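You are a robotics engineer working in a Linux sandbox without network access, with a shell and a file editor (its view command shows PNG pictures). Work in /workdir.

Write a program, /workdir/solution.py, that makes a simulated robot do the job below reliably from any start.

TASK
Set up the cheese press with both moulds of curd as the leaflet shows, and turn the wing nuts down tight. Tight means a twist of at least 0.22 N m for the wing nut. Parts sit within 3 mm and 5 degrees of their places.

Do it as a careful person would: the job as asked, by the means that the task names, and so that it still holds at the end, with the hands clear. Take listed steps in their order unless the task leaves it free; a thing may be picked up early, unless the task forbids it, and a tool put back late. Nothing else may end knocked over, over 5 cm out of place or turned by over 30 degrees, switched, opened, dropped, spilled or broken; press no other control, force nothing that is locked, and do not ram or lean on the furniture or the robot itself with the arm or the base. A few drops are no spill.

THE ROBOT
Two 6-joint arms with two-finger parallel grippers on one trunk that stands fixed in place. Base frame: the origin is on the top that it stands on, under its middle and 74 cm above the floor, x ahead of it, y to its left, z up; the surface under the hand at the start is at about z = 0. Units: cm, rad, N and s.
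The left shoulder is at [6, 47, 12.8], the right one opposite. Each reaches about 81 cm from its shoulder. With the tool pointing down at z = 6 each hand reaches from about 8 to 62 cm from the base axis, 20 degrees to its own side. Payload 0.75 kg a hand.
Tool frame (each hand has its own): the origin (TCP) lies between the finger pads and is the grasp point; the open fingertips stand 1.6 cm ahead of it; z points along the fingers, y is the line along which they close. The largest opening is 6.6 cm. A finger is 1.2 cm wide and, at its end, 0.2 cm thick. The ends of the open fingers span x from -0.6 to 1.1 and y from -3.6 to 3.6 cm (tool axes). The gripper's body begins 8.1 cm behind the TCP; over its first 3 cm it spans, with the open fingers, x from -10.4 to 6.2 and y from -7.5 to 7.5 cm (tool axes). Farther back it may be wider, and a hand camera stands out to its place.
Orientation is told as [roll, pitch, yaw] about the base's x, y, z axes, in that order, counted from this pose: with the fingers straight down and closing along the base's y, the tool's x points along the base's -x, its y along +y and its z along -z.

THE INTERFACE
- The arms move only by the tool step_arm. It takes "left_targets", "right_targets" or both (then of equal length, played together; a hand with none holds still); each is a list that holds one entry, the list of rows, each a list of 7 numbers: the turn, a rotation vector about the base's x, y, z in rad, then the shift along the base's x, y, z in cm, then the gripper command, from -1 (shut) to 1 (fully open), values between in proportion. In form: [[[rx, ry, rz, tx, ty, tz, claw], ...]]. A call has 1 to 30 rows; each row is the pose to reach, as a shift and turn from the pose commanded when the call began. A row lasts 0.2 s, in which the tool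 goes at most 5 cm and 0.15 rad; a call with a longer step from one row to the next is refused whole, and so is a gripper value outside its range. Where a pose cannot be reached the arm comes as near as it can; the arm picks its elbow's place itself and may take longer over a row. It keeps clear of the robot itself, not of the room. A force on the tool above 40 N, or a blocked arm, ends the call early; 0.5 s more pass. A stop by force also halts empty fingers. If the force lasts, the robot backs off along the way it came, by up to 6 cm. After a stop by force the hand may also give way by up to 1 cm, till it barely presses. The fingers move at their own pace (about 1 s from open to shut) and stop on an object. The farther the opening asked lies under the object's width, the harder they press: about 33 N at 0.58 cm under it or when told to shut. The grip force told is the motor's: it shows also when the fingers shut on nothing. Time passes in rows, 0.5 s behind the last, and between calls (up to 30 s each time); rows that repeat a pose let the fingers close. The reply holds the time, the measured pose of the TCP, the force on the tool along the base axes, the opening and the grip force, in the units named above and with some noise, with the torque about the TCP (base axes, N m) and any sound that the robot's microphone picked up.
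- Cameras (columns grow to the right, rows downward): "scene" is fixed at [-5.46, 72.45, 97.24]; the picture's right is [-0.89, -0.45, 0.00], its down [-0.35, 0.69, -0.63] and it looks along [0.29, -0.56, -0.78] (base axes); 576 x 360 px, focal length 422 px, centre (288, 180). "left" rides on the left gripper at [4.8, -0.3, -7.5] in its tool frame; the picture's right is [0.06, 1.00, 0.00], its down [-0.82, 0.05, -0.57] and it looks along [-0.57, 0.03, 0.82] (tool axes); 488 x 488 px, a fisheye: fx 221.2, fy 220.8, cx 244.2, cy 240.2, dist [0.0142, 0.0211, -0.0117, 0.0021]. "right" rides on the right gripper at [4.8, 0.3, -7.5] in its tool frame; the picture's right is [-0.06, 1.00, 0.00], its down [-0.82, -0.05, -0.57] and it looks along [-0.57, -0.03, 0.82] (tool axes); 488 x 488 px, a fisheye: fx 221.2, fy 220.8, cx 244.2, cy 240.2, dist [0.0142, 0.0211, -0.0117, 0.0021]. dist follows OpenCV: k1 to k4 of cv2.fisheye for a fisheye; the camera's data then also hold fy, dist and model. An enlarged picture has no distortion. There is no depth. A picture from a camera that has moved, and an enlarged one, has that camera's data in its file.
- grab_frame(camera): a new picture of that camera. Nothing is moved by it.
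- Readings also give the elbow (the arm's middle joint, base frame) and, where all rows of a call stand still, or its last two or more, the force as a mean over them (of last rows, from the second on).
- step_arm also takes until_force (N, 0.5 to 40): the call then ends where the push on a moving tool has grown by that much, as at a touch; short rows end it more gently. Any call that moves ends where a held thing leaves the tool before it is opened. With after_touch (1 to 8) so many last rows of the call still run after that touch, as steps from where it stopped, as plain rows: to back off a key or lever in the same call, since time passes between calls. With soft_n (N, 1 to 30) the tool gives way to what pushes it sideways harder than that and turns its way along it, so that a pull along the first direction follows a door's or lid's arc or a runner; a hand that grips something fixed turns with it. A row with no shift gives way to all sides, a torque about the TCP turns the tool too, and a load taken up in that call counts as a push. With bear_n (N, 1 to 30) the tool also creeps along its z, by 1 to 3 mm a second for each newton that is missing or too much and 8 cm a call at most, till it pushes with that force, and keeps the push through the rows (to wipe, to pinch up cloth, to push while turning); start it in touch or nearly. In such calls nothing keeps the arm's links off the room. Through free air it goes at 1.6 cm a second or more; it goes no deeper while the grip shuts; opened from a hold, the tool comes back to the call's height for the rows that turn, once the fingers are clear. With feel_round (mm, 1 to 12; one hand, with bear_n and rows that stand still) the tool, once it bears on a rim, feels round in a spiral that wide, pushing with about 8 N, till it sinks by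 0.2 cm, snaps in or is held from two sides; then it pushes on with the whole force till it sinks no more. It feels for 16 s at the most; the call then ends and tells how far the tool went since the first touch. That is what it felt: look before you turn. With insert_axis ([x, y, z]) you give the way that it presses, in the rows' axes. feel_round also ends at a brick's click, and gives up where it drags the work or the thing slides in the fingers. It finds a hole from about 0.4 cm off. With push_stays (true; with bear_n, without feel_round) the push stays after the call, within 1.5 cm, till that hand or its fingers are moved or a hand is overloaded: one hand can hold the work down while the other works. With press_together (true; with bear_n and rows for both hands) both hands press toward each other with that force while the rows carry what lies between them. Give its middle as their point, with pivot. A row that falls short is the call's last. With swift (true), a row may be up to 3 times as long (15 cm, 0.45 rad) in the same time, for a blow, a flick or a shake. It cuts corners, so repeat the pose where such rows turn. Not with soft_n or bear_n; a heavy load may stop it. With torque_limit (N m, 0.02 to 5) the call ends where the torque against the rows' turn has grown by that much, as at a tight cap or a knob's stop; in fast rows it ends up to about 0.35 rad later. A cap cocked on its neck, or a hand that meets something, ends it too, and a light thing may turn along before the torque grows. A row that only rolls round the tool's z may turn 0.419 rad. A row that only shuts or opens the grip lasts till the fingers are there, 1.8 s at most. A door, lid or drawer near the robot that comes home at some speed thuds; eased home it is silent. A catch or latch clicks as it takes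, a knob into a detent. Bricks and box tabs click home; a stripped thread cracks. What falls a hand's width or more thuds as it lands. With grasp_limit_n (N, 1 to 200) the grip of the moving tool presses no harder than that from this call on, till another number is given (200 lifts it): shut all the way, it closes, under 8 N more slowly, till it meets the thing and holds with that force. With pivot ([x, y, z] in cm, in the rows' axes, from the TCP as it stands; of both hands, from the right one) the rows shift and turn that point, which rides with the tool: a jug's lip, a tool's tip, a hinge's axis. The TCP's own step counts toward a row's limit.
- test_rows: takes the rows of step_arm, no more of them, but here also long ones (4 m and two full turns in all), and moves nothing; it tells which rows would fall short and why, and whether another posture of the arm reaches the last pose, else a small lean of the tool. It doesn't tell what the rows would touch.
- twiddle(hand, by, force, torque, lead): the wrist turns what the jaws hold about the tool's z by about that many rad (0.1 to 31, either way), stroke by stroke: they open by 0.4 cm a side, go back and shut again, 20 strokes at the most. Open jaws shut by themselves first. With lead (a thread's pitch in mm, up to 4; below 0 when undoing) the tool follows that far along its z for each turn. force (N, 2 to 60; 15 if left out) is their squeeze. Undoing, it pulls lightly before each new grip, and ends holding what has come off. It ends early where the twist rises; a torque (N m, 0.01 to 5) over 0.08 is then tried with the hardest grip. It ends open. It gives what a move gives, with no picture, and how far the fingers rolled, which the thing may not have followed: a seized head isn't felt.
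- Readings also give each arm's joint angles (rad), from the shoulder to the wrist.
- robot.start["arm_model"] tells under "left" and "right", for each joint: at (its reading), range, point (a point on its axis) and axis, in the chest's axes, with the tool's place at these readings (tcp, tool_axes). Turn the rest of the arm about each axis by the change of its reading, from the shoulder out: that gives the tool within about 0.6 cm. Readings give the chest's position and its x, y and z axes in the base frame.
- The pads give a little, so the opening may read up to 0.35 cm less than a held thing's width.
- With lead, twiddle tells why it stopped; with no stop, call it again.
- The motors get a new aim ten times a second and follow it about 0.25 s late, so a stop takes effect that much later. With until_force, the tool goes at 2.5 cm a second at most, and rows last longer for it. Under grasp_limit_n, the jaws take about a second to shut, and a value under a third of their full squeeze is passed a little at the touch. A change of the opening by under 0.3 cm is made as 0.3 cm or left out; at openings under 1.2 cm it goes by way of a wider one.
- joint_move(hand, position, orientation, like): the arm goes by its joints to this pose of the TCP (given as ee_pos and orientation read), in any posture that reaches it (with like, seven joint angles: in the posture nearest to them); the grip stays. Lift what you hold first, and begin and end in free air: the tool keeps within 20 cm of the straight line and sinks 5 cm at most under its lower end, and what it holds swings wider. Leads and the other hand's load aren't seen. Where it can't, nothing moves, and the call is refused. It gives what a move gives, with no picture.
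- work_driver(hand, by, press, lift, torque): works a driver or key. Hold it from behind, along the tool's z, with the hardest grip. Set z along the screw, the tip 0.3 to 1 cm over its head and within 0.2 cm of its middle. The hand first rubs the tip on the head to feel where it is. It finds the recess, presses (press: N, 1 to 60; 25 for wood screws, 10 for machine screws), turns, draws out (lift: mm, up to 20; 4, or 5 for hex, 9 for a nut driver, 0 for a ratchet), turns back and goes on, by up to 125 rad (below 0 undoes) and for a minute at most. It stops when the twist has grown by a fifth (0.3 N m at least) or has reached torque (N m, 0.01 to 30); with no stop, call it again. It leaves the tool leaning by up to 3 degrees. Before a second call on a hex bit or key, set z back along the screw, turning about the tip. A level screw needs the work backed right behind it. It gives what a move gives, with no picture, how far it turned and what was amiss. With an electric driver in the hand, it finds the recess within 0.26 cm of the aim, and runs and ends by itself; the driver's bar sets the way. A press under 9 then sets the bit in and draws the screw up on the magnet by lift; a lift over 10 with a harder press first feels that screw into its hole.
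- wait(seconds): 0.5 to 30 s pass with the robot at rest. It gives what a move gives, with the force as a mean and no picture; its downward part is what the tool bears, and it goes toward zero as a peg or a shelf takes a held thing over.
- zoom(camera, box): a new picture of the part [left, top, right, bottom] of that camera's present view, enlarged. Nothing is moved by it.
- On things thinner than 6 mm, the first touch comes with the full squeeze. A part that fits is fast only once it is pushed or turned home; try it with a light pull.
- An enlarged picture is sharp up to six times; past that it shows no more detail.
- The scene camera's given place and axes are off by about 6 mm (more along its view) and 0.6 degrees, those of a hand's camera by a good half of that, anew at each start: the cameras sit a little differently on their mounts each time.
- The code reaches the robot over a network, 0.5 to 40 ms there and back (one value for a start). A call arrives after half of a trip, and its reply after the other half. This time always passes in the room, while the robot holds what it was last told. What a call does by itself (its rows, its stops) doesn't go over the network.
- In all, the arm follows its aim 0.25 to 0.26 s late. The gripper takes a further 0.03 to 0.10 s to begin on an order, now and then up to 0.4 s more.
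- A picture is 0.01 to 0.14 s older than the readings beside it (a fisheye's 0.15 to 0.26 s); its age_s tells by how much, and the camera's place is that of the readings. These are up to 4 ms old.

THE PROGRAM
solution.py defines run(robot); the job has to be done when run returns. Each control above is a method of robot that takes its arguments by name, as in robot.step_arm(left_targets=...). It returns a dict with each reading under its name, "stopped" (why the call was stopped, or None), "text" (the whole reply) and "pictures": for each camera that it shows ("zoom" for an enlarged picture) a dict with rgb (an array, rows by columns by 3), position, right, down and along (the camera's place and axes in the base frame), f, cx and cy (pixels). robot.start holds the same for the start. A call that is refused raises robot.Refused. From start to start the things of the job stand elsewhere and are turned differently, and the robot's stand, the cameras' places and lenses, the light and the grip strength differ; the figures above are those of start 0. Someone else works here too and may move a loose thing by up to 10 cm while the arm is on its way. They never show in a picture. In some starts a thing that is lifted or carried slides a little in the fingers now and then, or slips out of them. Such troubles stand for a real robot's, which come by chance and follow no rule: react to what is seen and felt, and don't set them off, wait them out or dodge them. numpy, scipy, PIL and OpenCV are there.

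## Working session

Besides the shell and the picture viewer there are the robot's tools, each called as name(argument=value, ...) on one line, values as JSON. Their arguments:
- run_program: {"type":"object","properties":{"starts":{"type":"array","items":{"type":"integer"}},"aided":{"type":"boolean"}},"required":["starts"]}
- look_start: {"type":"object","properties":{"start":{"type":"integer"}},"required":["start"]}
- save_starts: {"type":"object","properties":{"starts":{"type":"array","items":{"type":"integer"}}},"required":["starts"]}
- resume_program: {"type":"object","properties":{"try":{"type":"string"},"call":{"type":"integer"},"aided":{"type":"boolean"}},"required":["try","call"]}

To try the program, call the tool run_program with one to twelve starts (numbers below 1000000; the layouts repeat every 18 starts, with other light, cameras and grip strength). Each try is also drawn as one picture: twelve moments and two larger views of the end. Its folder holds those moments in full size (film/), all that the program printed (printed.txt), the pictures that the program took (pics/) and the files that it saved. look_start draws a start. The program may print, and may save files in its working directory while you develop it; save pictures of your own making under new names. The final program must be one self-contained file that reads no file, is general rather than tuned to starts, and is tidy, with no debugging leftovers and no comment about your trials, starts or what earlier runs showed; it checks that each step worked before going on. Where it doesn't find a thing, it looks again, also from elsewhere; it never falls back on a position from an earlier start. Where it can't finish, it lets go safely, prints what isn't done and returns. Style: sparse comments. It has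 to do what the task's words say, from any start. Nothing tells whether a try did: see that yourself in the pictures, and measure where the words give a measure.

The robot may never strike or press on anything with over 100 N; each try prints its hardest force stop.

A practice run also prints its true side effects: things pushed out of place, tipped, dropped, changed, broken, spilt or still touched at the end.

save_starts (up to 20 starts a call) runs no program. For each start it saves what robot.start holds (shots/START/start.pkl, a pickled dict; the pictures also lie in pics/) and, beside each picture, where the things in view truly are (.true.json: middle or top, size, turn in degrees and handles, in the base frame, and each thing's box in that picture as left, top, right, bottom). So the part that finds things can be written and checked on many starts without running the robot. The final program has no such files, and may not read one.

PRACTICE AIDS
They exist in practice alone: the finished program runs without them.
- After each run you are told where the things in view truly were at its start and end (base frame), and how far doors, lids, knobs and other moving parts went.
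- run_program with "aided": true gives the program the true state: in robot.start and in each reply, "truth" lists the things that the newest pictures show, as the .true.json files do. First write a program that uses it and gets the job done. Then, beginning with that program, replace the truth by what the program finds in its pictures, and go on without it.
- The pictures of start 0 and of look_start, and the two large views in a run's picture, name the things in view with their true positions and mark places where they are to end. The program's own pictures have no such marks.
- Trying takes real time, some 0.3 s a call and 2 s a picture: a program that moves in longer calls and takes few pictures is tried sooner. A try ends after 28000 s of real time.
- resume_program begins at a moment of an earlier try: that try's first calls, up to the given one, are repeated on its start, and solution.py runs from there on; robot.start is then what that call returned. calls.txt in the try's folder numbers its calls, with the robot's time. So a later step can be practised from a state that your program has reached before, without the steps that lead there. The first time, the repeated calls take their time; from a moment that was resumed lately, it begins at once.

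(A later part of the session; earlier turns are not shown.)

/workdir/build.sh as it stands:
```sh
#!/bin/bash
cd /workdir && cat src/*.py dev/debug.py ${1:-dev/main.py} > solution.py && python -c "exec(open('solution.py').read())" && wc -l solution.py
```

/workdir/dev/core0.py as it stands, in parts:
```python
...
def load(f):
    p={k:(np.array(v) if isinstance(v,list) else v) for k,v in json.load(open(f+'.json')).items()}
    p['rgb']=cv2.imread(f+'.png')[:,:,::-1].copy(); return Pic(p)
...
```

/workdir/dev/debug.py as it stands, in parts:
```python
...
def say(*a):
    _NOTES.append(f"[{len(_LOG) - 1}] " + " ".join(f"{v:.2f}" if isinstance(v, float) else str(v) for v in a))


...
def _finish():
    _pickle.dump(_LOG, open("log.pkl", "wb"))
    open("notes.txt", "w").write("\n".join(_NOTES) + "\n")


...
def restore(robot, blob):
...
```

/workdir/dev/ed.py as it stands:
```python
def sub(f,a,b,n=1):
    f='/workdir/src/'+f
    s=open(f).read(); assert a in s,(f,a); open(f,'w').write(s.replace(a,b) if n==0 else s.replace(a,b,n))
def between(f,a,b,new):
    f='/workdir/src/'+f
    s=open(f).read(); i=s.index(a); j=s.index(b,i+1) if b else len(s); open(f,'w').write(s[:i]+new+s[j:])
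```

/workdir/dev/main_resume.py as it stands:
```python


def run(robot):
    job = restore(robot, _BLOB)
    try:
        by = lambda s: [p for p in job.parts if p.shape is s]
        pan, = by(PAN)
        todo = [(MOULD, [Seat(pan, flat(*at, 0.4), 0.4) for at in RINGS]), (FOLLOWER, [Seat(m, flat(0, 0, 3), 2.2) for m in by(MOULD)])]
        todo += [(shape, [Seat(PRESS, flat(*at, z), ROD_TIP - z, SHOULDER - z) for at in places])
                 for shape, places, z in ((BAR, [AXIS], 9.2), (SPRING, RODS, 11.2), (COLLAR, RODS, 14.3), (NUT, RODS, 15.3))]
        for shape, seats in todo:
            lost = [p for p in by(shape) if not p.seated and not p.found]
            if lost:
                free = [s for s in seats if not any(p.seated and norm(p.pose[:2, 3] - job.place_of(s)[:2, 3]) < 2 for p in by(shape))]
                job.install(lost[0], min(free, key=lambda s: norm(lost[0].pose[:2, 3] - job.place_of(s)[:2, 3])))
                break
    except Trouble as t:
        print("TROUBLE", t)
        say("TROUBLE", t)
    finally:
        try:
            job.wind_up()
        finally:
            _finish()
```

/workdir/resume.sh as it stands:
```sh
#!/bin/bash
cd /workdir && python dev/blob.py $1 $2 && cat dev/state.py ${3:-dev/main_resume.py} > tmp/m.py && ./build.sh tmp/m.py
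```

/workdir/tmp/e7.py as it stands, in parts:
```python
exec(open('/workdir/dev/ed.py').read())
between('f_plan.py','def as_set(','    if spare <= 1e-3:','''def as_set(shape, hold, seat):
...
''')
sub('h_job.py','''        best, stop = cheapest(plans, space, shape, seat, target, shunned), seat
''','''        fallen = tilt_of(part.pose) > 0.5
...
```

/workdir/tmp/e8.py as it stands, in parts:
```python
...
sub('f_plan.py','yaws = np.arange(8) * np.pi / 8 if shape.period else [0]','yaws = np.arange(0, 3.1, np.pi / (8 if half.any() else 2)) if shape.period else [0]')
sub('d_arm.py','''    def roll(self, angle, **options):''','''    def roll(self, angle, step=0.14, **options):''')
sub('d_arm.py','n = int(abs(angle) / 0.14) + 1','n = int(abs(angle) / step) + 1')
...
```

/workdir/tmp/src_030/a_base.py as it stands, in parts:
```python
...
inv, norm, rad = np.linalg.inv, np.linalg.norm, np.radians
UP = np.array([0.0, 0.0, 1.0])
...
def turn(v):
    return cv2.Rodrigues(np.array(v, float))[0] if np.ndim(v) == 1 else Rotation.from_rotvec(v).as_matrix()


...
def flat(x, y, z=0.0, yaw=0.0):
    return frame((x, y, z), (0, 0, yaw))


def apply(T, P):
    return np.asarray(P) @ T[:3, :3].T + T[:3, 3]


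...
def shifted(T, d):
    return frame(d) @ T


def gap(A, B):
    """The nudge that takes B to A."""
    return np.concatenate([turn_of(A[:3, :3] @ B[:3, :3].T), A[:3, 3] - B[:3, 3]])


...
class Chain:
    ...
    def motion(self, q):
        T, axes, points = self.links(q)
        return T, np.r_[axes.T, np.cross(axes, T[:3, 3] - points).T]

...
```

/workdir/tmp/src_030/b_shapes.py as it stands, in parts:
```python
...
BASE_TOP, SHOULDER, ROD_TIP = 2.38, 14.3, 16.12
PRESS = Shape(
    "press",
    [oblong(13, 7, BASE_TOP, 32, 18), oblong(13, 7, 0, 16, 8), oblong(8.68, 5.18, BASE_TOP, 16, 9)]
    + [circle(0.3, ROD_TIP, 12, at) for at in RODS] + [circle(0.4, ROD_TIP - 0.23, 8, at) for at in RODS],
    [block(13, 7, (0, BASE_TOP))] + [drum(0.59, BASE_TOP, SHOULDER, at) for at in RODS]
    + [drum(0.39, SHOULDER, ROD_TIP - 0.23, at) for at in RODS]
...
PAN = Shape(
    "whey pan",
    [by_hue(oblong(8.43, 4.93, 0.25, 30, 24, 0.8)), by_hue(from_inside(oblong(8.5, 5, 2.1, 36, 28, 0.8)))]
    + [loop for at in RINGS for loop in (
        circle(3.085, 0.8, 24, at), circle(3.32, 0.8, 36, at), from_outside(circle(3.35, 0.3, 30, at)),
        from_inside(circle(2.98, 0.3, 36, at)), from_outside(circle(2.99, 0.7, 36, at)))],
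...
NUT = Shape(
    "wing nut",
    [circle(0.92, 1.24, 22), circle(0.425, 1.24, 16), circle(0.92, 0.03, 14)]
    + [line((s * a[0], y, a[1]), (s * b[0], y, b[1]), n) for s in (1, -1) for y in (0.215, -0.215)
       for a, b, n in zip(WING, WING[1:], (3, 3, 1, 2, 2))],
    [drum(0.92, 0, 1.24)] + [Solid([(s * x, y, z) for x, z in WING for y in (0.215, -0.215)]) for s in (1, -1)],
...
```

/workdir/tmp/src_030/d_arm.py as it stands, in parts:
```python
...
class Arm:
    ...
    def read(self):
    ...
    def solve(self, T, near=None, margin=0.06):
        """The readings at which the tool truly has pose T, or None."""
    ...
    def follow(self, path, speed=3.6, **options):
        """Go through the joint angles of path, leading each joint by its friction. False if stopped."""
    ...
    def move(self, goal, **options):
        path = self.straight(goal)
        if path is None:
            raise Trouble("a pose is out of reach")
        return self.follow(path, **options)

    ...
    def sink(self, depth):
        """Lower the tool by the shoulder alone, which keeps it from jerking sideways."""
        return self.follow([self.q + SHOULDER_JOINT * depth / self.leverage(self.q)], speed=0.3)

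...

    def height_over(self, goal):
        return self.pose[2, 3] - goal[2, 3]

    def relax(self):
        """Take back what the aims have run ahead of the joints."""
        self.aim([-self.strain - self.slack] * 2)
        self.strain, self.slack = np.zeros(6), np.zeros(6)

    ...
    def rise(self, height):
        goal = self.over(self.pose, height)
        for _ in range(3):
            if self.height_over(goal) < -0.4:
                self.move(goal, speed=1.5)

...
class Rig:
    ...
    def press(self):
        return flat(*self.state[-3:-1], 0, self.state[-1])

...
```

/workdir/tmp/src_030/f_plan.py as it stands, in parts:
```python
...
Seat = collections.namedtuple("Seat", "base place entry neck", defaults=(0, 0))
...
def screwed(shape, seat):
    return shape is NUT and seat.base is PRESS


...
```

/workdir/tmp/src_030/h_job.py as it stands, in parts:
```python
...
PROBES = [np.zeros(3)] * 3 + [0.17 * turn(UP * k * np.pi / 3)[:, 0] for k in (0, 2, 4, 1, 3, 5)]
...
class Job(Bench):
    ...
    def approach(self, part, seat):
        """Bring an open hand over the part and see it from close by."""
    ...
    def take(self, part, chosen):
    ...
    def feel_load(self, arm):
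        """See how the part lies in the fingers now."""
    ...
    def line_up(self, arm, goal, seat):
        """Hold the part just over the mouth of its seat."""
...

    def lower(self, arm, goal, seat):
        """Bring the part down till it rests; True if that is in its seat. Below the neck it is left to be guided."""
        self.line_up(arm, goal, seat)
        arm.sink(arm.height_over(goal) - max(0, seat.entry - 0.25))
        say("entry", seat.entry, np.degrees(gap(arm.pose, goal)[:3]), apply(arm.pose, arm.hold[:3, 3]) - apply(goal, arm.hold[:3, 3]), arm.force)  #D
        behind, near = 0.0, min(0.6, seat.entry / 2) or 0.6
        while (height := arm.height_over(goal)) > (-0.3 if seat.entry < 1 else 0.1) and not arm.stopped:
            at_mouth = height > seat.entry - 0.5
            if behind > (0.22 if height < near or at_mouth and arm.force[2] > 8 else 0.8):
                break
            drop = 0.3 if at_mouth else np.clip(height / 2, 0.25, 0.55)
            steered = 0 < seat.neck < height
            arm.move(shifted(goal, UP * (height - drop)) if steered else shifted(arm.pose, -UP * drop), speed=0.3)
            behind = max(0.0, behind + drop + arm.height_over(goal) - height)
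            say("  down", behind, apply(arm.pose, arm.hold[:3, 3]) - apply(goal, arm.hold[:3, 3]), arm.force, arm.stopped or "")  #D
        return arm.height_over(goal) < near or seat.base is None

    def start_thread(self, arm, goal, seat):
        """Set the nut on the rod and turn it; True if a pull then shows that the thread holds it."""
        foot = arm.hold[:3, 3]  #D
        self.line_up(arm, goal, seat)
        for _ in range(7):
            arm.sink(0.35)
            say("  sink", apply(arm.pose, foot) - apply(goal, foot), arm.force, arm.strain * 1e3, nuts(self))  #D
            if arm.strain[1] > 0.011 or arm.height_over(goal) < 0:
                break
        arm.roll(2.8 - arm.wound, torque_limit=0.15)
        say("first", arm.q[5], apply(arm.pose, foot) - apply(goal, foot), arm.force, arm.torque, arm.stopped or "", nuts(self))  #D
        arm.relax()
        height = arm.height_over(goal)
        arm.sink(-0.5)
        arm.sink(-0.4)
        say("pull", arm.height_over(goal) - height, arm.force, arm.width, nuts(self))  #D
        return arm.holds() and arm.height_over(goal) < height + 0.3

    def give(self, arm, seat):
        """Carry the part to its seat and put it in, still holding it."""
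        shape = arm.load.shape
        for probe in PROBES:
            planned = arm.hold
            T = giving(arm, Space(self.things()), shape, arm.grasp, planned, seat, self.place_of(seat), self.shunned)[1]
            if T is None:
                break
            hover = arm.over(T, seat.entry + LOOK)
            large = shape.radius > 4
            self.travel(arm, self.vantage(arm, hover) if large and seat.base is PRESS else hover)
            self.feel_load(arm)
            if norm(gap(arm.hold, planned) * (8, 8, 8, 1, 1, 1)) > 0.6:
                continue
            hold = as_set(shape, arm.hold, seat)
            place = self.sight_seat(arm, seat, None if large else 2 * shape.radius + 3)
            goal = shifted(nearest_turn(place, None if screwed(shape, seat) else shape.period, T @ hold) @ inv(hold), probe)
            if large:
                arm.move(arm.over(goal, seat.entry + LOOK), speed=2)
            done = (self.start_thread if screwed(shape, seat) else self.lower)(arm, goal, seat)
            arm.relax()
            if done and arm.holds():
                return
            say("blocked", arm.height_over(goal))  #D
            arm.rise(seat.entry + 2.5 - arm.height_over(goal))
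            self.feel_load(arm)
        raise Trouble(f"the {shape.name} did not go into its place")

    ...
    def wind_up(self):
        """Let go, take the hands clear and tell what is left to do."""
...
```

```bash
cd /workdir && python - <<'EOF'
exec(open('/workdir/dev/ed.py').read())
sub('d_arm.py', '''    def height_over(self, goal):
''', '''    def rub(self, radius):
        """Go round on the level in a widening and narrowing spiral, keeping the push."""
        shifts = [min(radius, 0.25 * radius * min(k, 22 - k)) * turn(UP * k * np.pi / 4)[:, 0] for k in range(1, 23)]
        J = self.chain.motion(self.q + self.errors[:6])[1]
        self.follow([self.q + np.linalg.solve(J, np.r_[0, 0, 0, d]) for d in shifts], speed=0.3)

    def height_over(self, goal):
''')
between('h_job.py', '    def lower(self, arm, goal, seat):', '    def start_thread', '''    def bear_down(self, arm, goal, seat, near):
        """Go down in short steps till the part rests. Below the neck it is left to be guided."""
        behind = 0.0
        while (height := arm.height_over(goal)) > (-0.3 if seat.entry < 1 else 0.1) and not arm.stopped:
            at_mouth = height > seat.entry - 0.5
            if behind > (0.22 if height < near or at_mouth and arm.force[2] > 8 else 0.8):
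                break
            drop = 0.3 if at_mouth else np.clip(height / 2, 0.25, 0.55)
            steered = 0 < seat.neck < height
            arm.move(shifted(goal, UP * (height - drop)) if steered else shifted(arm.pose, -UP * drop), speed=0.3)
            behind = max(0.0, behind + drop + arm.height_over(goal) - height)
            say("  down", behind, apply(arm.pose, arm.hold[:3, 3]) - apply(goal, arm.hold[:3, 3]), arm.height_over(goal), arm.force, arm.stopped or "")  #D

    def lower(self, arm, goal, seat):
        """Bring the part down till it rests; True if that is in its seat. The pan is rubbed into its recess."""
        self.line_up(arm, goal, seat)
        arm.sink(arm.height_over(goal) - max(0, seat.entry - 0.25))
        say("entry", seat.entry, np.degrees(gap(arm.pose, goal)[:3]), apply(arm.pose, arm.hold[:3, 3]) - apply(goal, arm.hold[:3, 3]), arm.force)  #D
        near = min(0.6, seat.entry / 2) or 0.6
        self.bear_down(arm, goal, seat, near)
        if arm.load.shape is PAN and seat.base is PRESS:
            say("before rub", arm.height_over(goal), pan_truth(arm))  #D
            arm.rub(RUB[0])
            say("after rub", arm.height_over(goal), apply(arm.pose, arm.hold[:3, 3]) - apply(goal, arm.hold[:3, 3]), arm.force, arm.stopped or "", pan_truth(arm))  #D
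            arm.relax()
            self.bear_down(arm, goal, seat, near)
        return arm.height_over(goal) < near or seat.base is None

''')
EOF
cat >> dev/debug.py <<'EOF'


RUB = [0.5]


def pan_truth(arm):
    if "truth" not in arm.rig.robot.start and not AIDED[0]:
        return ""
    r = arm.rig.robot.grab_frame(camera="scene")
    return " ".join(f"{t['name'][:5]} {t['centre']} y{t['yaw']:.1f} t{t['tilt']:.1f}" for t in r.get("truth", []) if t["name"] in ("whey pan", "cheese press", "press"))


AIDED = [False]
EOF
python - <<'EOF'
import pickle
L=pickle.load(open('/workdir/runs/030_start165/log.pkl','rb'))
for t in L[0][3]['truth']: print(t)
EOF
```

```text
{'name': 'whey pan', 'centre': [12.7, 18.2, 1.2], 'size': [17.0, 10.0, 2.4], 'yaw': -124.0, 'tilt': 0, 'foot_top_z': [0.0, 2.4], 'handles': [[8.6, 20.9, 1.8]]}
{'name': 'press bar', 'centre': [36.9, -30.2, 1.0], 'size': [26.0, 3.6, 2.0], 'yaw': -118.0, 'tilt': 0, 'foot_top_z': [0.0, 2.0]}
{'name': 'cheese mould', 'centre': [34.8, 18.0, 2.6], 'size': [5.8, 5.8, 5.2], 'yaw': -89.0, 'tilt': 0, 'foot_top_z': [0.0, 5.2]}
{'name': 'follower', 'centre': [26.0, 32.6, 2.0], 'size': [5.0, 5.0, 4.0], 'yaw': -93.0, 'tilt': 0, 'foot_top_z': [0.0, 4.0]}
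{'name': 'press spring', 'centre': [18.6, -24.4, 1.5], 'size': [2.2, 2.1, 3.0], 'yaw': -95.0, 'tilt': 0, 'foot_top_z': [0.0, 3.0]}
{'name': 'spring collar', 'centre': [19.1, -28.9, 0.5], 'size': [2.6, 2.5, 1.0], 'yaw': -81.0, 'tilt': 0, 'foot_top_z': [0.0, 1.0], 'handles': [[19.1, -28.9, 0.5]]}
{'name': 'cheese mould', 'centre': [26.7, 22.1, 2.6], 'size': [5.8, 5.8, 5.2], 'yaw': -107.0, 'tilt': 0, 'foot_top_z': [0.0, 5.2]}
{'name': 'follower', 'centre': [34.7, 31.5, 2.0], 'size': [5.0, 5.0, 4.0], 'yaw': -54.0, 'tilt': 0, 'foot_top_z': [0.0, 4.0]}
{'name': 'press spring', 'centre': [23.5, -22.1, 1.5], 'size': [2.2, 2.1, 3.0], 'yaw': -70.0, 'tilt': 0, 'foot_top_z': [0.0, 3.0]}
{'name': 'spring collar', 'centre': [23.7, -29.6, 0.5], 'size': [2.6, 2.5, 1.0], 'yaw': -83.0, 'tilt': 0, 'foot_top_z': [0.0, 1.0], 'handles': [[23.7, -29.6, 0.5]]}
{'name': 'wing nut', 'centre': [4.9, -32.8, 1.3], 'size': [4.4, 1.8, 2.5], 'yaw': -60.0, 'tilt': 0, 'foot_top_z': [0.0, 2.5]}
{'name': 'wing nut', 'centre': [20.6, -41.7, 1.3], 'size': [4.4, 1.8, 2.5], 'yaw': -66.0, 'tilt': 0, 'foot_top_z': [0.0, 2.5]}
{'name': 'leaflet', 'centre': [54.8, 31.1, 13.3], 'size': [42.0, 19.3, 26.5], 'yaw': -94.0, 'tilt': 0, 'foot_top_z': [0.0, 26.5]}
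{'name': 'water jug', 'centre': [63.0, -50.0, 10.5], 'size': [17.5, 11.9, 21.0], 'yaw': -75.0, 'tilt': 0, 'foot_top_z': [0.0, 21.0], 'handles': [[65.1, -57.8, 13.4]]}
```

```bash
cd /workdir && sed -i 's/r = arm.rig.robot.grab_frame(camera="scene")/r = arm.rig.robot.grab_frame(camera=arm.side)/; s/if t\["name"\] in ("whey pan", "cheese press", "press"))/if "pan" in t["name"] or "base" in t["name"] or t["name"] == "cheese press")/' dev/debug.py && cat > dev/main_pan.py <<'EOF'


def run(robot):
    job = restore(robot, _BLOB)
    AIDED[0] = True
    try:
        pan, = [p for p in job.parts if p.shape is PAN]
        seat = Seat(PRESS, flat(0, 0, 1.8), BASE_TOP - 1.8)
        chosen, stop = job.approach(pan, seat)
        job.take(pan, chosen)
        arm = chosen.arm
        for off in ((0, 0), (0.4, 0), (-0.4, 0), (0, 0.4), (0, -0.4), (0.35, 0.35), (-0.35, -0.35), (0.6, 0), (-0.6, 0)):
            say("OFFSET", off)
            PROBES[:] = [job.rig.press[:3, :2] @ off] * 2
            try:
                job.give(arm, seat)
                say("RESULT ok", pan_truth(arm))
                arm.rise(3)
                job.feel_load(arm)
            except Trouble as t:
                say("RESULT", t)
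    except Trouble as t:
        print("TROUBLE", t)
        say("TROUBLE", t)
    finally:
        try:
            job.wind_up()
        finally:
            _finish()
EOF
./resume.sh 030_start165 65 dev/main_pan.py
```

```text
2082 solution.py
```

resume_program(try="030_start165", call=65, aided=true)

```text
start 165: the program ran to its end; ended at 401 s after 293 calls; force stops 0; side effects: none; picture: runs/031_start165/film.png
truly, at the start (base frame, cm): whey pan middle [12.7, 18.2, 1.2], turned -124.0 degrees; press bar middle [36.9, -30.2, 1.0], turned -118.0 degrees; cheese mould middle [34.8, 18.0, 2.6], turned -89.0 degrees; follower middle [26.0, 32.6, 2.0], turned -93.0 degrees; press spring middle [18.6, -24.4, 1.5], turned -95.0 degrees; spring collar middle [19.1, -28.9, 0.5], turned -81.0 degrees; cheese mould middle [26.7, 22.1, 2.6], turned -107.0 degrees; follower middle [34.7, 31.5, 2.0], turned -54.0 degrees; press spring middle [23.5, -22.1, 1.5], turned -70.0 degrees; spring collar middle [23.7, -29.6, 0.5], turned -83.0 degrees; wing nut middle [4.9, -32.8, 1.3], turned -60.0 degrees; wing nut middle [20.6, -41.7, 1.3], turned -66.0 degrees; leaflet middle [54.8, 31.1, 13.3], turned -94.0 degrees; water jug middle [63.0, -50.0, 10.5], turned -75.0 degrees
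truly, at the end (base frame, cm): whey pan middle [8.9, 17.4, 1.2], turned -92.0 degrees; press bar middle [36.9, -30.2, 1.0], turned -118.0 degrees; cheese mould middle [34.8, 18.0, 2.6], turned -89.0 degrees; follower middle [26.0, 32.6, 2.0], turned -93.0 degrees; press spring middle [18.6, -24.4, 1.5], turned -95.0 degrees; spring collar middle [19.1, -28.9, 0.5], turned -81.0 degrees; cheese mould middle [26.7, 22.1, 2.6], turned -107.0 degrees; follower middle [34.7, 31.5, 2.0], turned -54.0 degrees; press spring middle [23.5, -22.1, 1.5], turned -70.0 degrees; spring collar middle [23.7, -29.6, 0.5], turned -83.0 degrees; wing nut middle [4.9, -32.8, 1.3], turned -60.0 degrees; wing nut middle [20.6, -41.7, 1.3], turned -66.0 degrees; leaflet middle [54.8, 31.1, 13.3], turned -94.0 degrees
Not in place: 1 x whey pan, 1 x bar, 2 x follower, 2 x mould, 2 x spring, 2 x collar, 2 x wing nut
```

```bash
cd /workdir && grep -v settle runs/031_start165/notes.txt | cut -c1-200
```

```text
[0] plan whey pan left 2.92 0.28 lean 0.00 0.00  [ 8.06 20.71  2.51]
[5] confirm whey pan [12.54 18.56  1.21] 56.40 0.82 0.82 true [12.7, 18.2, 1.2] y-124 t0
[9] take [ 0.03  0.14 -0.24]
[12] hold whey pan 0.23 0.79 131 [-0.69 -0.14 -0.32] [ 0.13  0.03 -0.04]
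[12] OFFSET (0, 0)
[17] hold whey pan 0.23 0.83 131 [ 0.44  0.68 -0.06] [-0.   -0.02  0.06]
[18] seat press 1.00 38 [ 0.14 -0.02  0.07]
[23] entry 0.58 [-0.28 -0.08 -0.23] [-0.1   0.08  0.73] [-0.5  3.6  3.8]
[24]   down 0.29 [-0.1   0.06  0.73] 0.72 [-1.2  2.8 11.3] 
[25] before rub 0.72 whey  [24.8, -0.1, 3.7] y-90.0 t0.0
[27] after rub 0.65 [-0.12  0.13  0.66] [-0.5 -0.4  9.4]  whey  [24.8, 0.0, 3.7] y-91.0 t1.0
[29]   down 0.29 [-0.12  0.11  0.67] 0.65 [ 0.5 -1.   8.8] 
[30] blocked 0.66
[32] hold whey pan 0.23 0.79 132 [ 0.04  1.39 -0.32] [ 0.04  0.01 -0.04]
[34] hold whey pan 0.23 0.79 132 [ 0.04  0.17 -0.16] [-0.01  0.01 -0.  ]
[35] seat press 0.95 19 [0.11 0.03 0.01]
[46] entry 0.58 [ 0.59 -0.28 -0.07] [0.04 0.19 0.25] [-0.1  2.2  2. ]
[47]   down 0.12 [0.03 0.17 0.07] 0.05 [0.2 0.1 7.8] 
[48]   down 0.37 [0.03 0.16 0.07] 0.05 [-0.6  3.4 10.6] 
[49] before rub 0.05 whey  [24.9, 0.1, 3.0] y-90.0 t0.0
[51] after rub 0.06 [0.1  0.03 0.09] [0.  1.3 5.5]  whey  [25.0, -0.1, 3.0] y-90.0 t0.0
[53]   down 0.24 [0.13 0.02 0.1 ] 0.06 [0.4 1.  8. ] 
[55] RESULT ok whey  [25.0, 0.0, 3.0] y-91.0 t0.0
[58] hold whey pan 0.23 0.82 132 [-0.19  0.44  0.05] [ 0.02  0.   -0.04]
[58] OFFSET (0.4, 0)
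[60] hold whey pan 0.23 0.81 132 [ 0.09  0.1  -0.1 ] [-0.01  0.01  0.  ]
[61] seat press 1.00 25 [0.14 0.02 0.22]
[73] entry 0.58 [-0.08 -0.52  0.02] [-0.03  0.07  0.61] [-0.1  1.6  2.6]
[74]   down 0.29 [-0.02  0.06  0.6 ] 0.56 [-0.3  0.4 11.3] 
[75] before rub 0.56 whey  [24.9, 0.3, 3.7] y-91.0 t0.0
[77] after rub 0.22 [0.08 0.34 0.28] [-1.1  0.8  1.2]  whey  [25.0, 0.6, 3.4] y-90.0 t2.0
[79]   down 0.27 [0.14 0.35 0.27] 0.20 [-0.3 -0.7  8.8] 
[81] RESULT ok whey  [25.0, 0.6, 3.4] y-90.0 t2.0
[83] hold whey pan 0.23 0.79 135 [0.05 2.69 0.22] [ 0.06 -0.02 -0.01]
[83] OFFSET (-0.4, 0)
[85] hold whey pan 0.23 0.80 134 [-0.07  0.01  0.12] [-0.   -0.01 -0.  ]
[86] seat press 1.00 26 [0.14 0.04 0.25]
[90] entry 0.58 [ 0.01  0.1  -0.1 ] [-0.09  0.02  0.45] [-0.7  1.8  6.4]
[91]   down 0.00 [-0.   -0.12  0.17] 0.16 [0.7 0.2 1.6] 
[92]   down 0.25 [ 0.01 -0.12  0.12] 0.11 [ 0.3  2.1 10.3] 
[93] before rub 0.11 whey  [24.9, -0.7, 3.4] y-90.0 t2.0
[95] after rub 0.09 [ 0.06 -0.03  0.1 ] [-0.2  1.   3.7]  whey  [25.0, -0.6, 3.4] y-90.0 t2.0
[97]   down 0.30 [ 0.07 -0.08  0.1 ] 0.09 [0.7 0.6 8.3] 
[99] RESULT ok whey  [25.0, -0.6, 3.4] y-90.0 t2.0
[101] hold whey pan 0.23 0.83 129 [-0.24 -1.45 -0.17] [-0.04  0.02 -0.11]
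[101] OFFSET (0, 0.4)
[103] hold whey pan 0.23 0.82 129 [0.05 0.08 0.01] [ 0.   -0.01  0.01]
[104] seat press 1.00 24 [0.17 0.04 0.15]
[112] entry 0.58 [ 0.17  0.35 -0.2 ] [-0.07  0.03  0.6 ] [-0.8  0.   4.6]
[113]   down 0.29 [-0.07  0.03  0.59] 0.62 [-1.8  2.3 12.2] 
[114] before rub 0.62 whey  [24.5, -0.1, 3.7] y-91.0 t0.0
[116] after rub 0.58 [0.09 0.05 0.55] [-0.6  0.1  8. ]  whey  [24.6, -0.1, 3.6] y-90.0 t1.0
[118]   down 0.29 [0.1  0.05 0.55] 0.59 [-0.4  1.  11.8] 
[119] blocked 0.59
[122] hold whey pan 0.23 0.81 131 [ 0.13  0.64 -0.12] [ 0.02 -0.   -0.03]
[124] hold whey pan 0.23 0.82 130 [ 0.14 -0.04 -0.03] [-0.    0.01 -0.01]
[125] seat press 1.00 25 [0.18 0.02 0.26]
[135] entry 0.58 [-0.71 -0.23  0.02] [-0.   -0.1   0.58] [-1.3  1.5  2.5]
[136]   down 0.26 [ 0.01 -0.21  0.54] 0.52 [-1.   2.8  8.6] 
[137] before rub 0.52 whey  [24.5, -0.3, 3.7] y-91.0 t0.0
[139] after rub 0.48 [0.07 0.01 0.5 ] [-0.4  1.8  7.1]  whey  [24.6, -0.1, 3.7] y-90.0 t0.0
[141]   down 0.29 [0.07 0.01 0.48] 0.47 [ 0.2 -0.1 11.1] 
[142] blocked 0.48
[144] hold whey pan 0.23 0.82 130 [-0.05  1.42  0.03] [ 0.04 -0.01 -0.04]
[144] RESULT the whey pan did not go into its place
[144] OFFSET (0, -0.4)
[146] hold whey pan 0.23 0.79 130 [-0.05 -0.05  0.19] [-0.01 -0.01  0.  ]
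[147] seat press 1.00 24 [0.16 0.03 0.28]
[159] entry 0.58 [ 0.28 -0.27  0.14] [-0.11  0.2   0.41] [ 0.1  2.  -0.1]
[160]   down 0.00 [-0.11  0.23  0.1 ] 0.06 [ 0.6 -2.1  2.8] 
[161]   down 0.11 [-0.13  0.21 -0.03] -0.07 [ 1.2 -1.9  2.8] 
[162]   down 0.24 [-0.11  0.22 -0.15] -0.20 [ 0.2 -0.6  9.5] 
[163] before rub -0.20 whey  [25.2, 0.1, 3.4] y-90.0 t4.0
[165] after rub -0.15 [-0.2   0.16 -0.1 ] [-0.8  0.5  5.7]  whey  [25.1, 0.0, 3.4] y-91.0 t3.0
[167]   down 0.15 [-0.18  0.15 -0.18] -0.24 [ 0.1 -1.8  5.4] 
[168]   down 0.40 [-0.18  0.15 -0.18] -0.24 [ 0.3 -2.  11.1] 
[170] RESULT ok whey  [25.1, 0.0, 3.4] y-91.0 t4.0
[172] hold whey pan 0.23 0.83 129 [-0.22  0.4   0.05] [-0.01  0.02 -0.08]
[172] OFFSET (0.35, 0.35)
[174] hold whey pan 0.23 0.80 129 [ 0.2   0.12 -0.14] [-0.    0.    0.01]
[175] seat press 1.00 24 [0.15 0.03 0.24]
[179] entry 0.58 [-0.23 -0.02 -0.19] [-0.06  0.1   0.54] [-1.7  2.7  5.9]
[180]   down 0.30 [-0.06  0.1   0.54] 0.54 [-1.7  2.3 13.3] 
[181] before rub 0.54 whey  [24.5, 0.3, 3.7] y-91.0 t0.0
[183] after rub 0.51 [0.04 0.08 0.53] [-1.8  1.8  6.7]  whey  [24.6, 0.3, 3.7] y-91.0 t0.0
[185]   down 0.26 [ 0.07 -0.03  0.52] 0.49 [-0.1  0.8 10.7] 
[186] blocked 0.49
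[188] hold whey pan 0.23 0.79 129 [-0.11  1.21  0.1 ] [ 0.03 -0.   -0.07]
[190] hold whey pan 0.23 0.80 129 [0.05 0.02 0.06] [-0.   -0.01  0.01]
[191] seat press 1.00 25 [0.16 0.03 0.26]
[203] entry 0.58 [-0.61 -0.19 -0.07] [0.05 0.04 0.59] [0.2 1.9 2.1]
[204]   down 0.25 [ 0.05 -0.01  0.53] 0.53 [-0.3  0.8 12.7] 
[205] before rub 0.53 whey  [24.6, 0.2, 3.7] y-91.0 t0.0
[207] after rub 0.47 [-0.03  0.08  0.47] [0.2 1.1 5.4]  whey  [24.6, 0.3, 3.7] y-91.0 t0.0
[209]   down 0.29 [-0.08  0.06  0.48] 0.49 [-0.6  2.   7. ] 
[210]   down 0.59 [-0.08  0.06  0.48] 0.48 [-0.3  1.6 12.8] 
[211] blocked 0.49
[213] hold whey pan 0.23 0.78 129 [-0.21  1.44 -0.21] [ 0.02  0.01 -0.05]
[213] RESULT the whey pan did not go into its place
[213] OFFSET (-0.35, -0.35)
[215] hold whey pan 0.23 0.78 129 [0.12 0.04 0.02] [-0.   -0.01  0.01]
[216] seat press 1.00 24 [0.17 0.03 0.15]
[220] entry 0.58 [-0.11  0.13 -0.32] [-0.08 -0.06  0.53] [0.6 3.6 4.3]
[221]   down 0.24 [-0.05 -0.25  0.48] 0.48 [-0.8  1.1  7.4] 
[222]   down 0.49 [-0.03 -0.36  0.44] 0.43 [-0.6  1.2  7.8] 
[223]   down 0.69 [-0.03 -0.44  0.35] 0.34 [-0.2  2.4  9.2] 
[224] before rub 0.34 whey  [25.2, -0.8, 3.7] y-91.0 t4.0
[226] after rub 0.33 [-0.06 -0.52  0.37] [-1.3  1.5  7.2]  whey  [25.2, -0.9, 3.7] y-91.0 t4.0
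[228]   down 0.23 [ 0.   -0.71  0.33] 0.28 [ 0.2 -0.5  5.7] 
[230] RESULT ok whey  [25.2, -1.1, 3.7] y-91.0 t4.0
[232] hold whey pan 0.23 0.81 129 [-0.1   0.42 -0.02] [-0.   -0.   -0.05]
[232] OFFSET (0.6, 0)
[234] hold whey pan 0.23 0.78 129 [0.1  0.16 0.02] [-0.   -0.    0.02]
[235] seat press 1.00 25 [0.18 0.03 0.25]
[240] entry 0.58 [-0.06 -0.26 -0.11] [0.04 0.02 0.55] [0.4 2.5 8.3]
[241]   down 0.00 [ 0.07 -0.09  0.23] 0.20 [0.9 2.7 9.4] 
[242]   down 0.29 [ 0.12 -0.2   0.24] 0.20 [ 0.   2.8 14. ] 
[243] before rub 0.20 whey  [25.0, 0.2, 3.4] y-91.0 t2.0
[245] after rub 0.13 [ 0.05 -0.41  0.16] [-0.4 -1.1  7.7]  whey  [25.0, 0.0, 3.3] y-91.0 t1.0
[247]   down 0.30 [ 0.05 -0.46  0.17] 0.13 [-0.2  5.2 11.5] 
[249] RESULT ok whey  [25.0, 0.0, 3.3] y-90.0 t1.0
[252] hold whey pan 0.23 0.77 129 [0.31 2.44 0.01] [ 0.03 -0.    0.02]
[252] OFFSET (-0.6, 0)
[254] hold whey pan 0.23 0.75 129 [-0.1   0.07 -0.07] [-0.    0.01  0.01]
[255] seat press 1.00 24 [0.18 0.03 0.25]
[266] entry 0.58 [-0.32 -0.18  0.  ] [-0.05 -0.12  0.41] [0.2 1.7 1.8]
[267]   down 0.21 [-0.02 -0.27  0.33] 0.31 [0.  0.4 2.8] 
[268]   down 0.39 [-0.04 -0.28  0.21] 0.19 [-0.9  4.3  7.5] 
[269] before rub 0.19 whey  [24.9, -1.0, 3.4] y-91.0 t2.0
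[271] after rub 0.18 [ 0.02 -0.34  0.22] [0.4 1.6 1.9]  whey  [24.9, -1.1, 3.4] y-91.0 t3.0
[273]   down 0.27 [ 0.12 -0.53  0.24] 0.17 [0.1 1.5 9.6] 
[275] RESULT ok whey  [25.0, -1.3, 3.4] y-90.0 t3.0
[277] hold whey pan 0.23 0.75 129 [ 0.4  -0.49  0.36] [-0.03 -0.02  0.03]
[288] entry 0 [-0.02 -0.21 -0.45] [-0.06 -0.03 -0.07] [ 0.2 -0.1  2.4]
[289]   down 0.25 [-0.09 -0.15 -0.12] -0.13 [ 1.2  4.  16.1] 
```

```bash
cd /workdir && python - <<'EOF'
exec(open('/workdir/dev/ed.py').read())
between('d_arm.py', '    def rub(self, radius):', '    def height_over', '')
between('h_job.py', '    def lower(self, arm, goal, seat):', '    def start_thread', '''    def lower(self, arm, goal, seat):
        """Bring the part down till it rests; True if that is in its seat."""
        self.line_up(arm, goal, seat)
        arm.sink(arm.height_over(goal) - max(0, seat.entry - 0.25))
        say("entry", seat.entry, np.degrees(gap(arm.pose, goal)[:3]), apply(arm.pose, arm.hold[:3, 3]) - apply(goal, arm.hold[:3, 3]), arm.force)  #D
        near = min(0.6, seat.entry / 2) or 0.6
        self.bear_down(arm, goal, seat, near)
        return arm.height_over(goal) < near or seat.base is None

    def slide_in(self, arm, goal, seat):
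        """Set the pan with one corner into its recess, and draw that to the recess's corner so that the rest drops in."""
        pan = goal @ arm.hold
        way = pan[:3, :2] @ (1, np.sign(inv(arm.hold)[1, 3]))
        self.lower(arm, shifted(goal, -RUB[0] * way), seat)
        self.bear_down(arm, goal, seat, 0)
        say("before", arm.height_over(goal), arm.force, pan_truth(arm))  #D
        arm.move(shifted(arm.pose, RUB[1] * way), speed=0.25)
        say("after", arm.height_over(goal), apply(arm.pose, arm.hold[:3, 3]) - apply(goal, arm.hold[:3, 3]), arm.force, arm.stopped or "", pan_truth(arm))  #D
        arm.relax()
        self.bear_down(arm, goal, seat, 1)
        return arm.height_over(goal) < 0.29

''')
sub('h_job.py', '''            done = (self.start_thread if screwed(shape, seat) else self.lower)(arm, goal, seat)
''', '''            put = {NUT: self.start_thread, PAN: self.slide_in}.get(shape, self.lower) if seat.base is PRESS else self.lower
            done = put(arm, goal, seat)
''')
EOF
sed -i 's/^RUB = \[0.5\]/RUB = [0.4, 1.2]/' dev/debug.py
sed -i 's/for off in .*:$/for off in ((0, 0), (0.25, 0), (-0.25, 0), (0, 0.25), (0, -0.25), (0.25, 0.25), (-0.25, -0.25), (0.25, -0.25), (-0.25, 0.25)):/; s/\] \* 2$/]/' dev/main_pan.py
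sed -i 's/say("RESULT ok", pan_truth(arm))/say("RESULT ok", pan_truth(arm)); arm.look()/' dev/main_pan.py
./resume.sh 030_start165 65 dev/main_pan.py
```

```text
2084 solution.py
```

resume_program(try="030_start165", call=65, aided=true)

```text
start 165: the program ran to its end; ended at 322 s after 253 calls; force stops 0; side effects: none; picture: runs/032_start165/film.png
truly, at the start (base frame, cm): whey pan middle [12.7, 18.2, 1.2], turned -124.0 degrees; press bar middle [36.9, -30.2, 1.0], turned -118.0 degrees; cheese mould middle [34.8, 18.0, 2.6], turned -89.0 degrees; follower middle [26.0, 32.6, 2.0], turned -93.0 degrees; press spring middle [18.6, -24.4, 1.5], turned -95.0 degrees; spring collar middle [19.1, -28.9, 0.5], turned -81.0 degrees; cheese mould middle [26.7, 22.1, 2.6], turned -107.0 degrees; follower middle [34.7, 31.5, 2.0], turned -54.0 degrees; press spring middle [23.5, -22.1, 1.5], turned -70.0 degrees; spring collar middle [23.7, -29.6, 0.5], turned -83.0 degrees; wing nut middle [4.9, -32.8, 1.3], turned -60.0 degrees; wing nut middle [20.6, -41.7, 1.3], turned -66.0 degrees; leaflet middle [54.8, 31.1, 13.3], turned -94.0 degrees; water jug middle [63.0, -50.0, 10.5], turned -75.0 degrees
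truly, at the end (base frame, cm): whey pan middle [8.8, 17.4, 1.2], turned -91.0 degrees; press bar middle [36.9, -30.2, 1.0], turned -118.0 degrees; cheese mould middle [34.8, 18.0, 2.6], turned -89.0 degrees; follower middle [26.0, 32.6, 2.0], turned -93.0 degrees; press spring middle [18.6, -24.4, 1.5], turned -95.0 degrees; spring collar middle [19.1, -28.9, 0.5], turned -81.0 degrees; cheese mould middle [26.7, 22.1, 2.6], turned -107.0 degrees; follower middle [34.7, 31.5, 2.0], turned -54.0 degrees; press spring middle [23.5, -22.1, 1.5], turned -70.0 degrees; spring collar middle [23.7, -29.6, 0.5], turned -83.0 degrees; wing nut middle [4.9, -32.8, 1.3], turned -60.0 degrees; wing nut middle [20.6, -41.7, 1.3], turned -66.0 degrees; leaflet middle [54.8, 31.1, 13.3], turned -94.0 degrees
Not in place: 1 x whey pan, 1 x bar, 2 x follower, 2 x mould, 2 x spring, 2 x collar, 2 x wing nut
```

```bash
cd /workdir && grep -v -E "settle|hold whey|seat press" runs/032_start165/notes.txt | cut -c1-200
```

```text
[0] plan whey pan left 2.92 0.28 lean 0.00 0.00  [ 8.06 20.71  2.51]
[5] confirm whey pan [12.55 18.55  1.21] 56.43 0.80 0.80 true [12.7, 18.2, 1.2] y-124 t0
[9] take [ 0.02  0.08 -0.15]
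[12] OFFSET (0, 0)
[26] entry 0.58 [-0.67 -0.07  0.14] [-0.01 -0.11  0.63] [-0.9  1.5  5.7]
[27]   down 0.09 [ 0.04 -0.22  0.43] 0.42 [0.3 0.8 5.3] 
[28]   down 0.35 [ 0.03 -0.22  0.4 ] 0.38 [-0.4  3.6  8.3] 
[29]   down 0.30 [ 0.42 -0.63  0.4 ] 0.38 [-0.5  2.1 14.8] 
[30] before 0.38 [-0.5  2.1 14.8] whey  [25.3, -0.7, 3.7] y-90.0 t5.0
[32] after 0.13 [-0.    0.25  0.19] [ 5.6 -9.8  2.3]  whey  [24.9, 0.1, 3.2] y-90.0 t1.0
[34]   down 0.12 [0.03 0.2  0.03] -0.05 [ 1.4 -2.1  8.8] 
[35]   down 0.36 [0.03 0.19 0.02] -0.06 [-0.1  1.  12. ] 
[37] RESULT ok whey  [24.9, 0.0, 3.0] y-90.0 t0.0
[40] OFFSET (0.25, 0)
[55] entry 0.58 [-0.29  0.45  0.16] [ 0.05 -0.05  0.54] [-2.9  3.3  7. ]
[56]   down 0.13 [ 0.03 -0.09  0.37] 0.41 [-1.9  3.5  8.5] 
[57]   down 0.36 [ 0.05 -0.13  0.3 ] 0.34 [-1.9  3.4 12.4] 
[58]   down 0.29 [ 0.52 -0.67  0.3 ] 0.33 [-2.1  4.  16.5] 
[59] before 0.33 [-2.1  4.  16.5] whey  [25.4, -0.5, 3.7] y-90.0 t5.0
[61] after -0.07 [-0.01 -0.04 -0.07] [  6.7 -15.   -1.8]  whey  [24.9, 0.1, 3.0] y-90.0 t0.0
[63]   down 0.24 [ 0.07 -0.14 -0.07] -0.08 [-0.5  2.5 10.3] 
[65] RESULT ok whey  [24.9, 0.0, 3.0] y-90.0 t0.0
[69] OFFSET (-0.25, 0)
[77] entry 0.58 [ 0.11  0.18 -0.29] [-0.08  0.07  0.49] [-0.5  2.5  2.4]
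[78]   down 0.22 [-0.06 -0.09  0.41] 0.43 [0.2 1.  7.7] 
[79]   down 0.48 [-0.03 -0.16  0.38] 0.39 [-0.6  1.7  7.2] 
[80]   down 0.73 [-0.01 -0.33  0.34] 0.34 [-1.9  3.2 10.1] 
[81]   down 0.14 [ 0.37 -0.72  0.18] 0.18 [-0.2  1.2 13.3] 
[82]   down 0.43 [ 0.38 -0.74  0.18] 0.17 [-1.1  3.6 17.6] 
[83] before 0.17 [-1.1  3.6 17.6] whey  [25.3, -1.0, 3.7] y-90.0 t5.0
[85] after -0.02 [-0.03  0.45  0.04] [ 5.5 -4.9  3.1]  whey  [24.9, 0.1, 3.3] y-90.0 t2.0
[87]   down 0.08 [ 0.01  0.4  -0.12] -0.19 [ 0.4 -2.9  2.9] 
[88]   down 0.32 [ 0.01  0.4  -0.13] -0.20 [ 0.3  2.4 10.6] 
[90] RESULT ok whey  [25.0, 0.0, 3.1] y-90.0 t0.0
[93] OFFSET (0, 0.25)
[103] entry 0.58 [ 0.24  0.04 -0.08] [-0.02  0.06  0.46] [-0.8  1.   3.7]
[104]   down 0.00 [-0.04  0.03  0.15] 0.16 [ 1.2 -0.9  6.1] 
[105]   down 0.29 [-0.04  0.02  0.14] 0.15 [-0.2  1.9 11.9] 
[106]   down 0.30 [ 0.36 -0.38  0.14] 0.15 [-0.7  1.7 13.3] 
[107] before 0.15 [-0.7  1.7 13.3] whey  [25.1, -0.5, 3.4] y-90.0 t2.0
[109] after 0.03 [0.22 0.27 0.11] [  7.5 -14.4  -1.9]  whey  [24.9, 0.1, 3.3] y-90.0 t2.0
[111]   down 0.09 [ 0.23  0.25 -0.04] -0.12 [0.3 0.  7. ] 
[112]   down 0.34 [ 0.23  0.25 -0.04] -0.12 [ 0.2  3.2 12.7] 
[114] RESULT ok whey  [24.9, 0.1, 3.1] y-90.0 t1.0
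[117] OFFSET (0, -0.25)
[126] entry 0.58 [-0.52  0.02 -0.31] [-0.04 -0.12  0.74] [-0.6  2.4  5.1]
[127]   down 0.19 [-0.08 -0.22  0.62] 0.63 [-0.4  2.   9.3] 
[128]   down 0.33 [-0.05 -0.3   0.46] 0.47 [-0.3  2.9 13.2] 
[129]   down 0.30 [ 0.35 -0.7   0.46] 0.47 [-0.6  4.4 16. ] 
[130] before 0.47 [-0.6  4.4 16. ] whey  [25.5, -0.7, 3.7] y-90.0 t5.0
[132] after 0.24 [-0.23  0.21  0.27] [ 4.2 -8.2  2.1]  whey  [24.9, 0.1, 3.2] y-90.0 t1.0
[134]   down 0.30 [-0.23  0.17  0.26] 0.24 [-0.1  2.4  8.3] 
[136] RESULT ok whey  [24.9, 0.1, 3.2] y-90.0 t1.0
[139] OFFSET (0.25, 0.25)
[148] entry 0.58 [-0.61  0.19  0.04] [-0.02 -0.02  0.37] [-0.7  1.8  2.2]
[149]   down 0.11 [ 0.02 -0.09  0.19] 0.20 [-0.7  0.8  2.6] 
[150]   down 0.37 [ 0.02 -0.09  0.15] 0.16 [-1.8  2.6 10. ] 
[151]   down 0.30 [ 0.42 -0.49  0.15] 0.16 [-2.8  4.1 14.9] 
[152] before 0.16 [-2.8  4.1 14.9] whey  [25.1, -0.3, 3.4] y-90.0 t2.0
[154] after 0.06 [0.25 0.01 0.12] [  7.2 -15.6  -2.3]  whey  [24.9, 0.1, 3.3] y-90.0 t2.0
[156]   down 0.21 [ 0.25 -0.    0.08] 0.02 [ 0.1  1.8 11.4] 
[157]   down 0.46 [ 0.25 -0.    0.08] 0.02 [-0.4  3.2 12.9] 
[159] RESULT ok whey  [24.9, 0.1, 3.3] y-90.0 t1.0
[162] OFFSET (-0.25, -0.25)
[172] entry 0.58 [-0.07 -0.16 -0.41] [ 0.04 -0.01  0.47] [-0.5  0.7  3.1]
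[173]   down 0.21 [ 0.05 -0.03  0.38] 0.37 [-1.1  3.4  6.5] 
[174]   down 0.46 [ 0.05 -0.09  0.33] 0.32 [-2.5  2.4  9.2] 
[175]   down 0.14 [ 0.49 -0.59  0.19] 0.16 [-1.   2.3  9. ] 
[176]   down 0.42 [ 0.56 -0.73  0.19] 0.15 [-1.2  4.1 16.5] 
[177] before 0.15 [-1.2  4.1 16.5] whey  [25.7, -1.0, 3.7] y-90.0 t5.0
[179] after 0.03 [-0.1   0.4   0.13] [ 3.5 -6.2  3.8]  whey  [25.0, 0.0, 3.5] y-91.0 t3.0
[181]   down 0.22 [-0.08  0.35  0.14] 0.04 [ 0.1  0.6 10.5] 
[183] RESULT ok whey  [25.1, 0.0, 3.5] y-91.0 t3.0
[187] OFFSET (0.25, -0.25)
[198] entry 0.58 [-0.26 -0.26 -0.32] [ 0.14 -0.18  0.48] [0.4 0.4 3.4]
[199]   down 0.25 [ 0.19 -0.27  0.45] 0.41 [-0.8  0.6  6.8] 
[200]   down 0.53 [ 0.19 -0.29  0.43] 0.39 [-1.7  3.2  7.5] 
[201]   down 0.75 [ 0.2  -0.34  0.36] 0.31 [-1.3  2.2  9.8] 
[202]   down 0.18 [ 0.64 -0.83  0.25] 0.19 [-1.7  3.6 15.4] 
[203]   down 0.48 [ 0.67 -0.93  0.26] 0.19 [-1.9  4.1 17.2] 
[204] before 0.19 [-1.9  4.1 17.2] whey  [25.8, -0.7, 3.7] y-90.0 t5.0
[206] after -0.10 [ 0.01 -0.1   0.04] [  5.3 -10.4   1.2]  whey  [25.1, 0.0, 3.4] y-92.0 t4.0
[208]   down 0.19 [ 0.05 -0.22  0.03] -0.14 [0.1 0.6 8. ] 
[209]   down 0.44 [ 0.06 -0.28  0.03] -0.14 [-0.7  2.1 11.1] 
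[211] RESULT ok whey  [25.2, -0.1, 3.4] y-91.0 t4.0
[214] OFFSET (-0.25, 0.25)
[228] entry 0.58 [-0.3  -0.09 -0.2 ] [-0.07 -0.09  0.47] [-1.7  1.7  4.4]
[229]   down 0.09 [-0.03 -0.17  0.28] 0.26 [-0.2 -0.7  2.3] 
[230]   down 0.35 [-0.03 -0.19  0.24] 0.21 [-0.8  3.8 11.4] 
[231]   down 0.31 [ 0.4  -0.67  0.26] 0.23 [-1.3  4.1 12.7] 
[232] before 0.23 [-1.3  4.1 12.7] whey  [25.1, -1.0, 3.4] y-90.0 t3.0
[234] after 0.20 [0.23 0.47 0.29] [ 6.  -5.9  1.5]  whey  [24.9, 0.1, 3.4] y-90.0 t2.0
[236]   down 0.27 [0.25 0.36 0.28] 0.17 [-0.5  2.2  7.9] 
[238] RESULT ok whey  [24.9, -0.1, 3.4] y-90.0 t2.0
[248] entry 0 [-0.21  0.01  0.02] [-0.19  0.07 -0.1 ] [-0.8  0.2  4. ]
[249]   down 0.27 [-0.2  -0.13 -0.13] -0.13 [ 0.2  3.6 17. ] 
```

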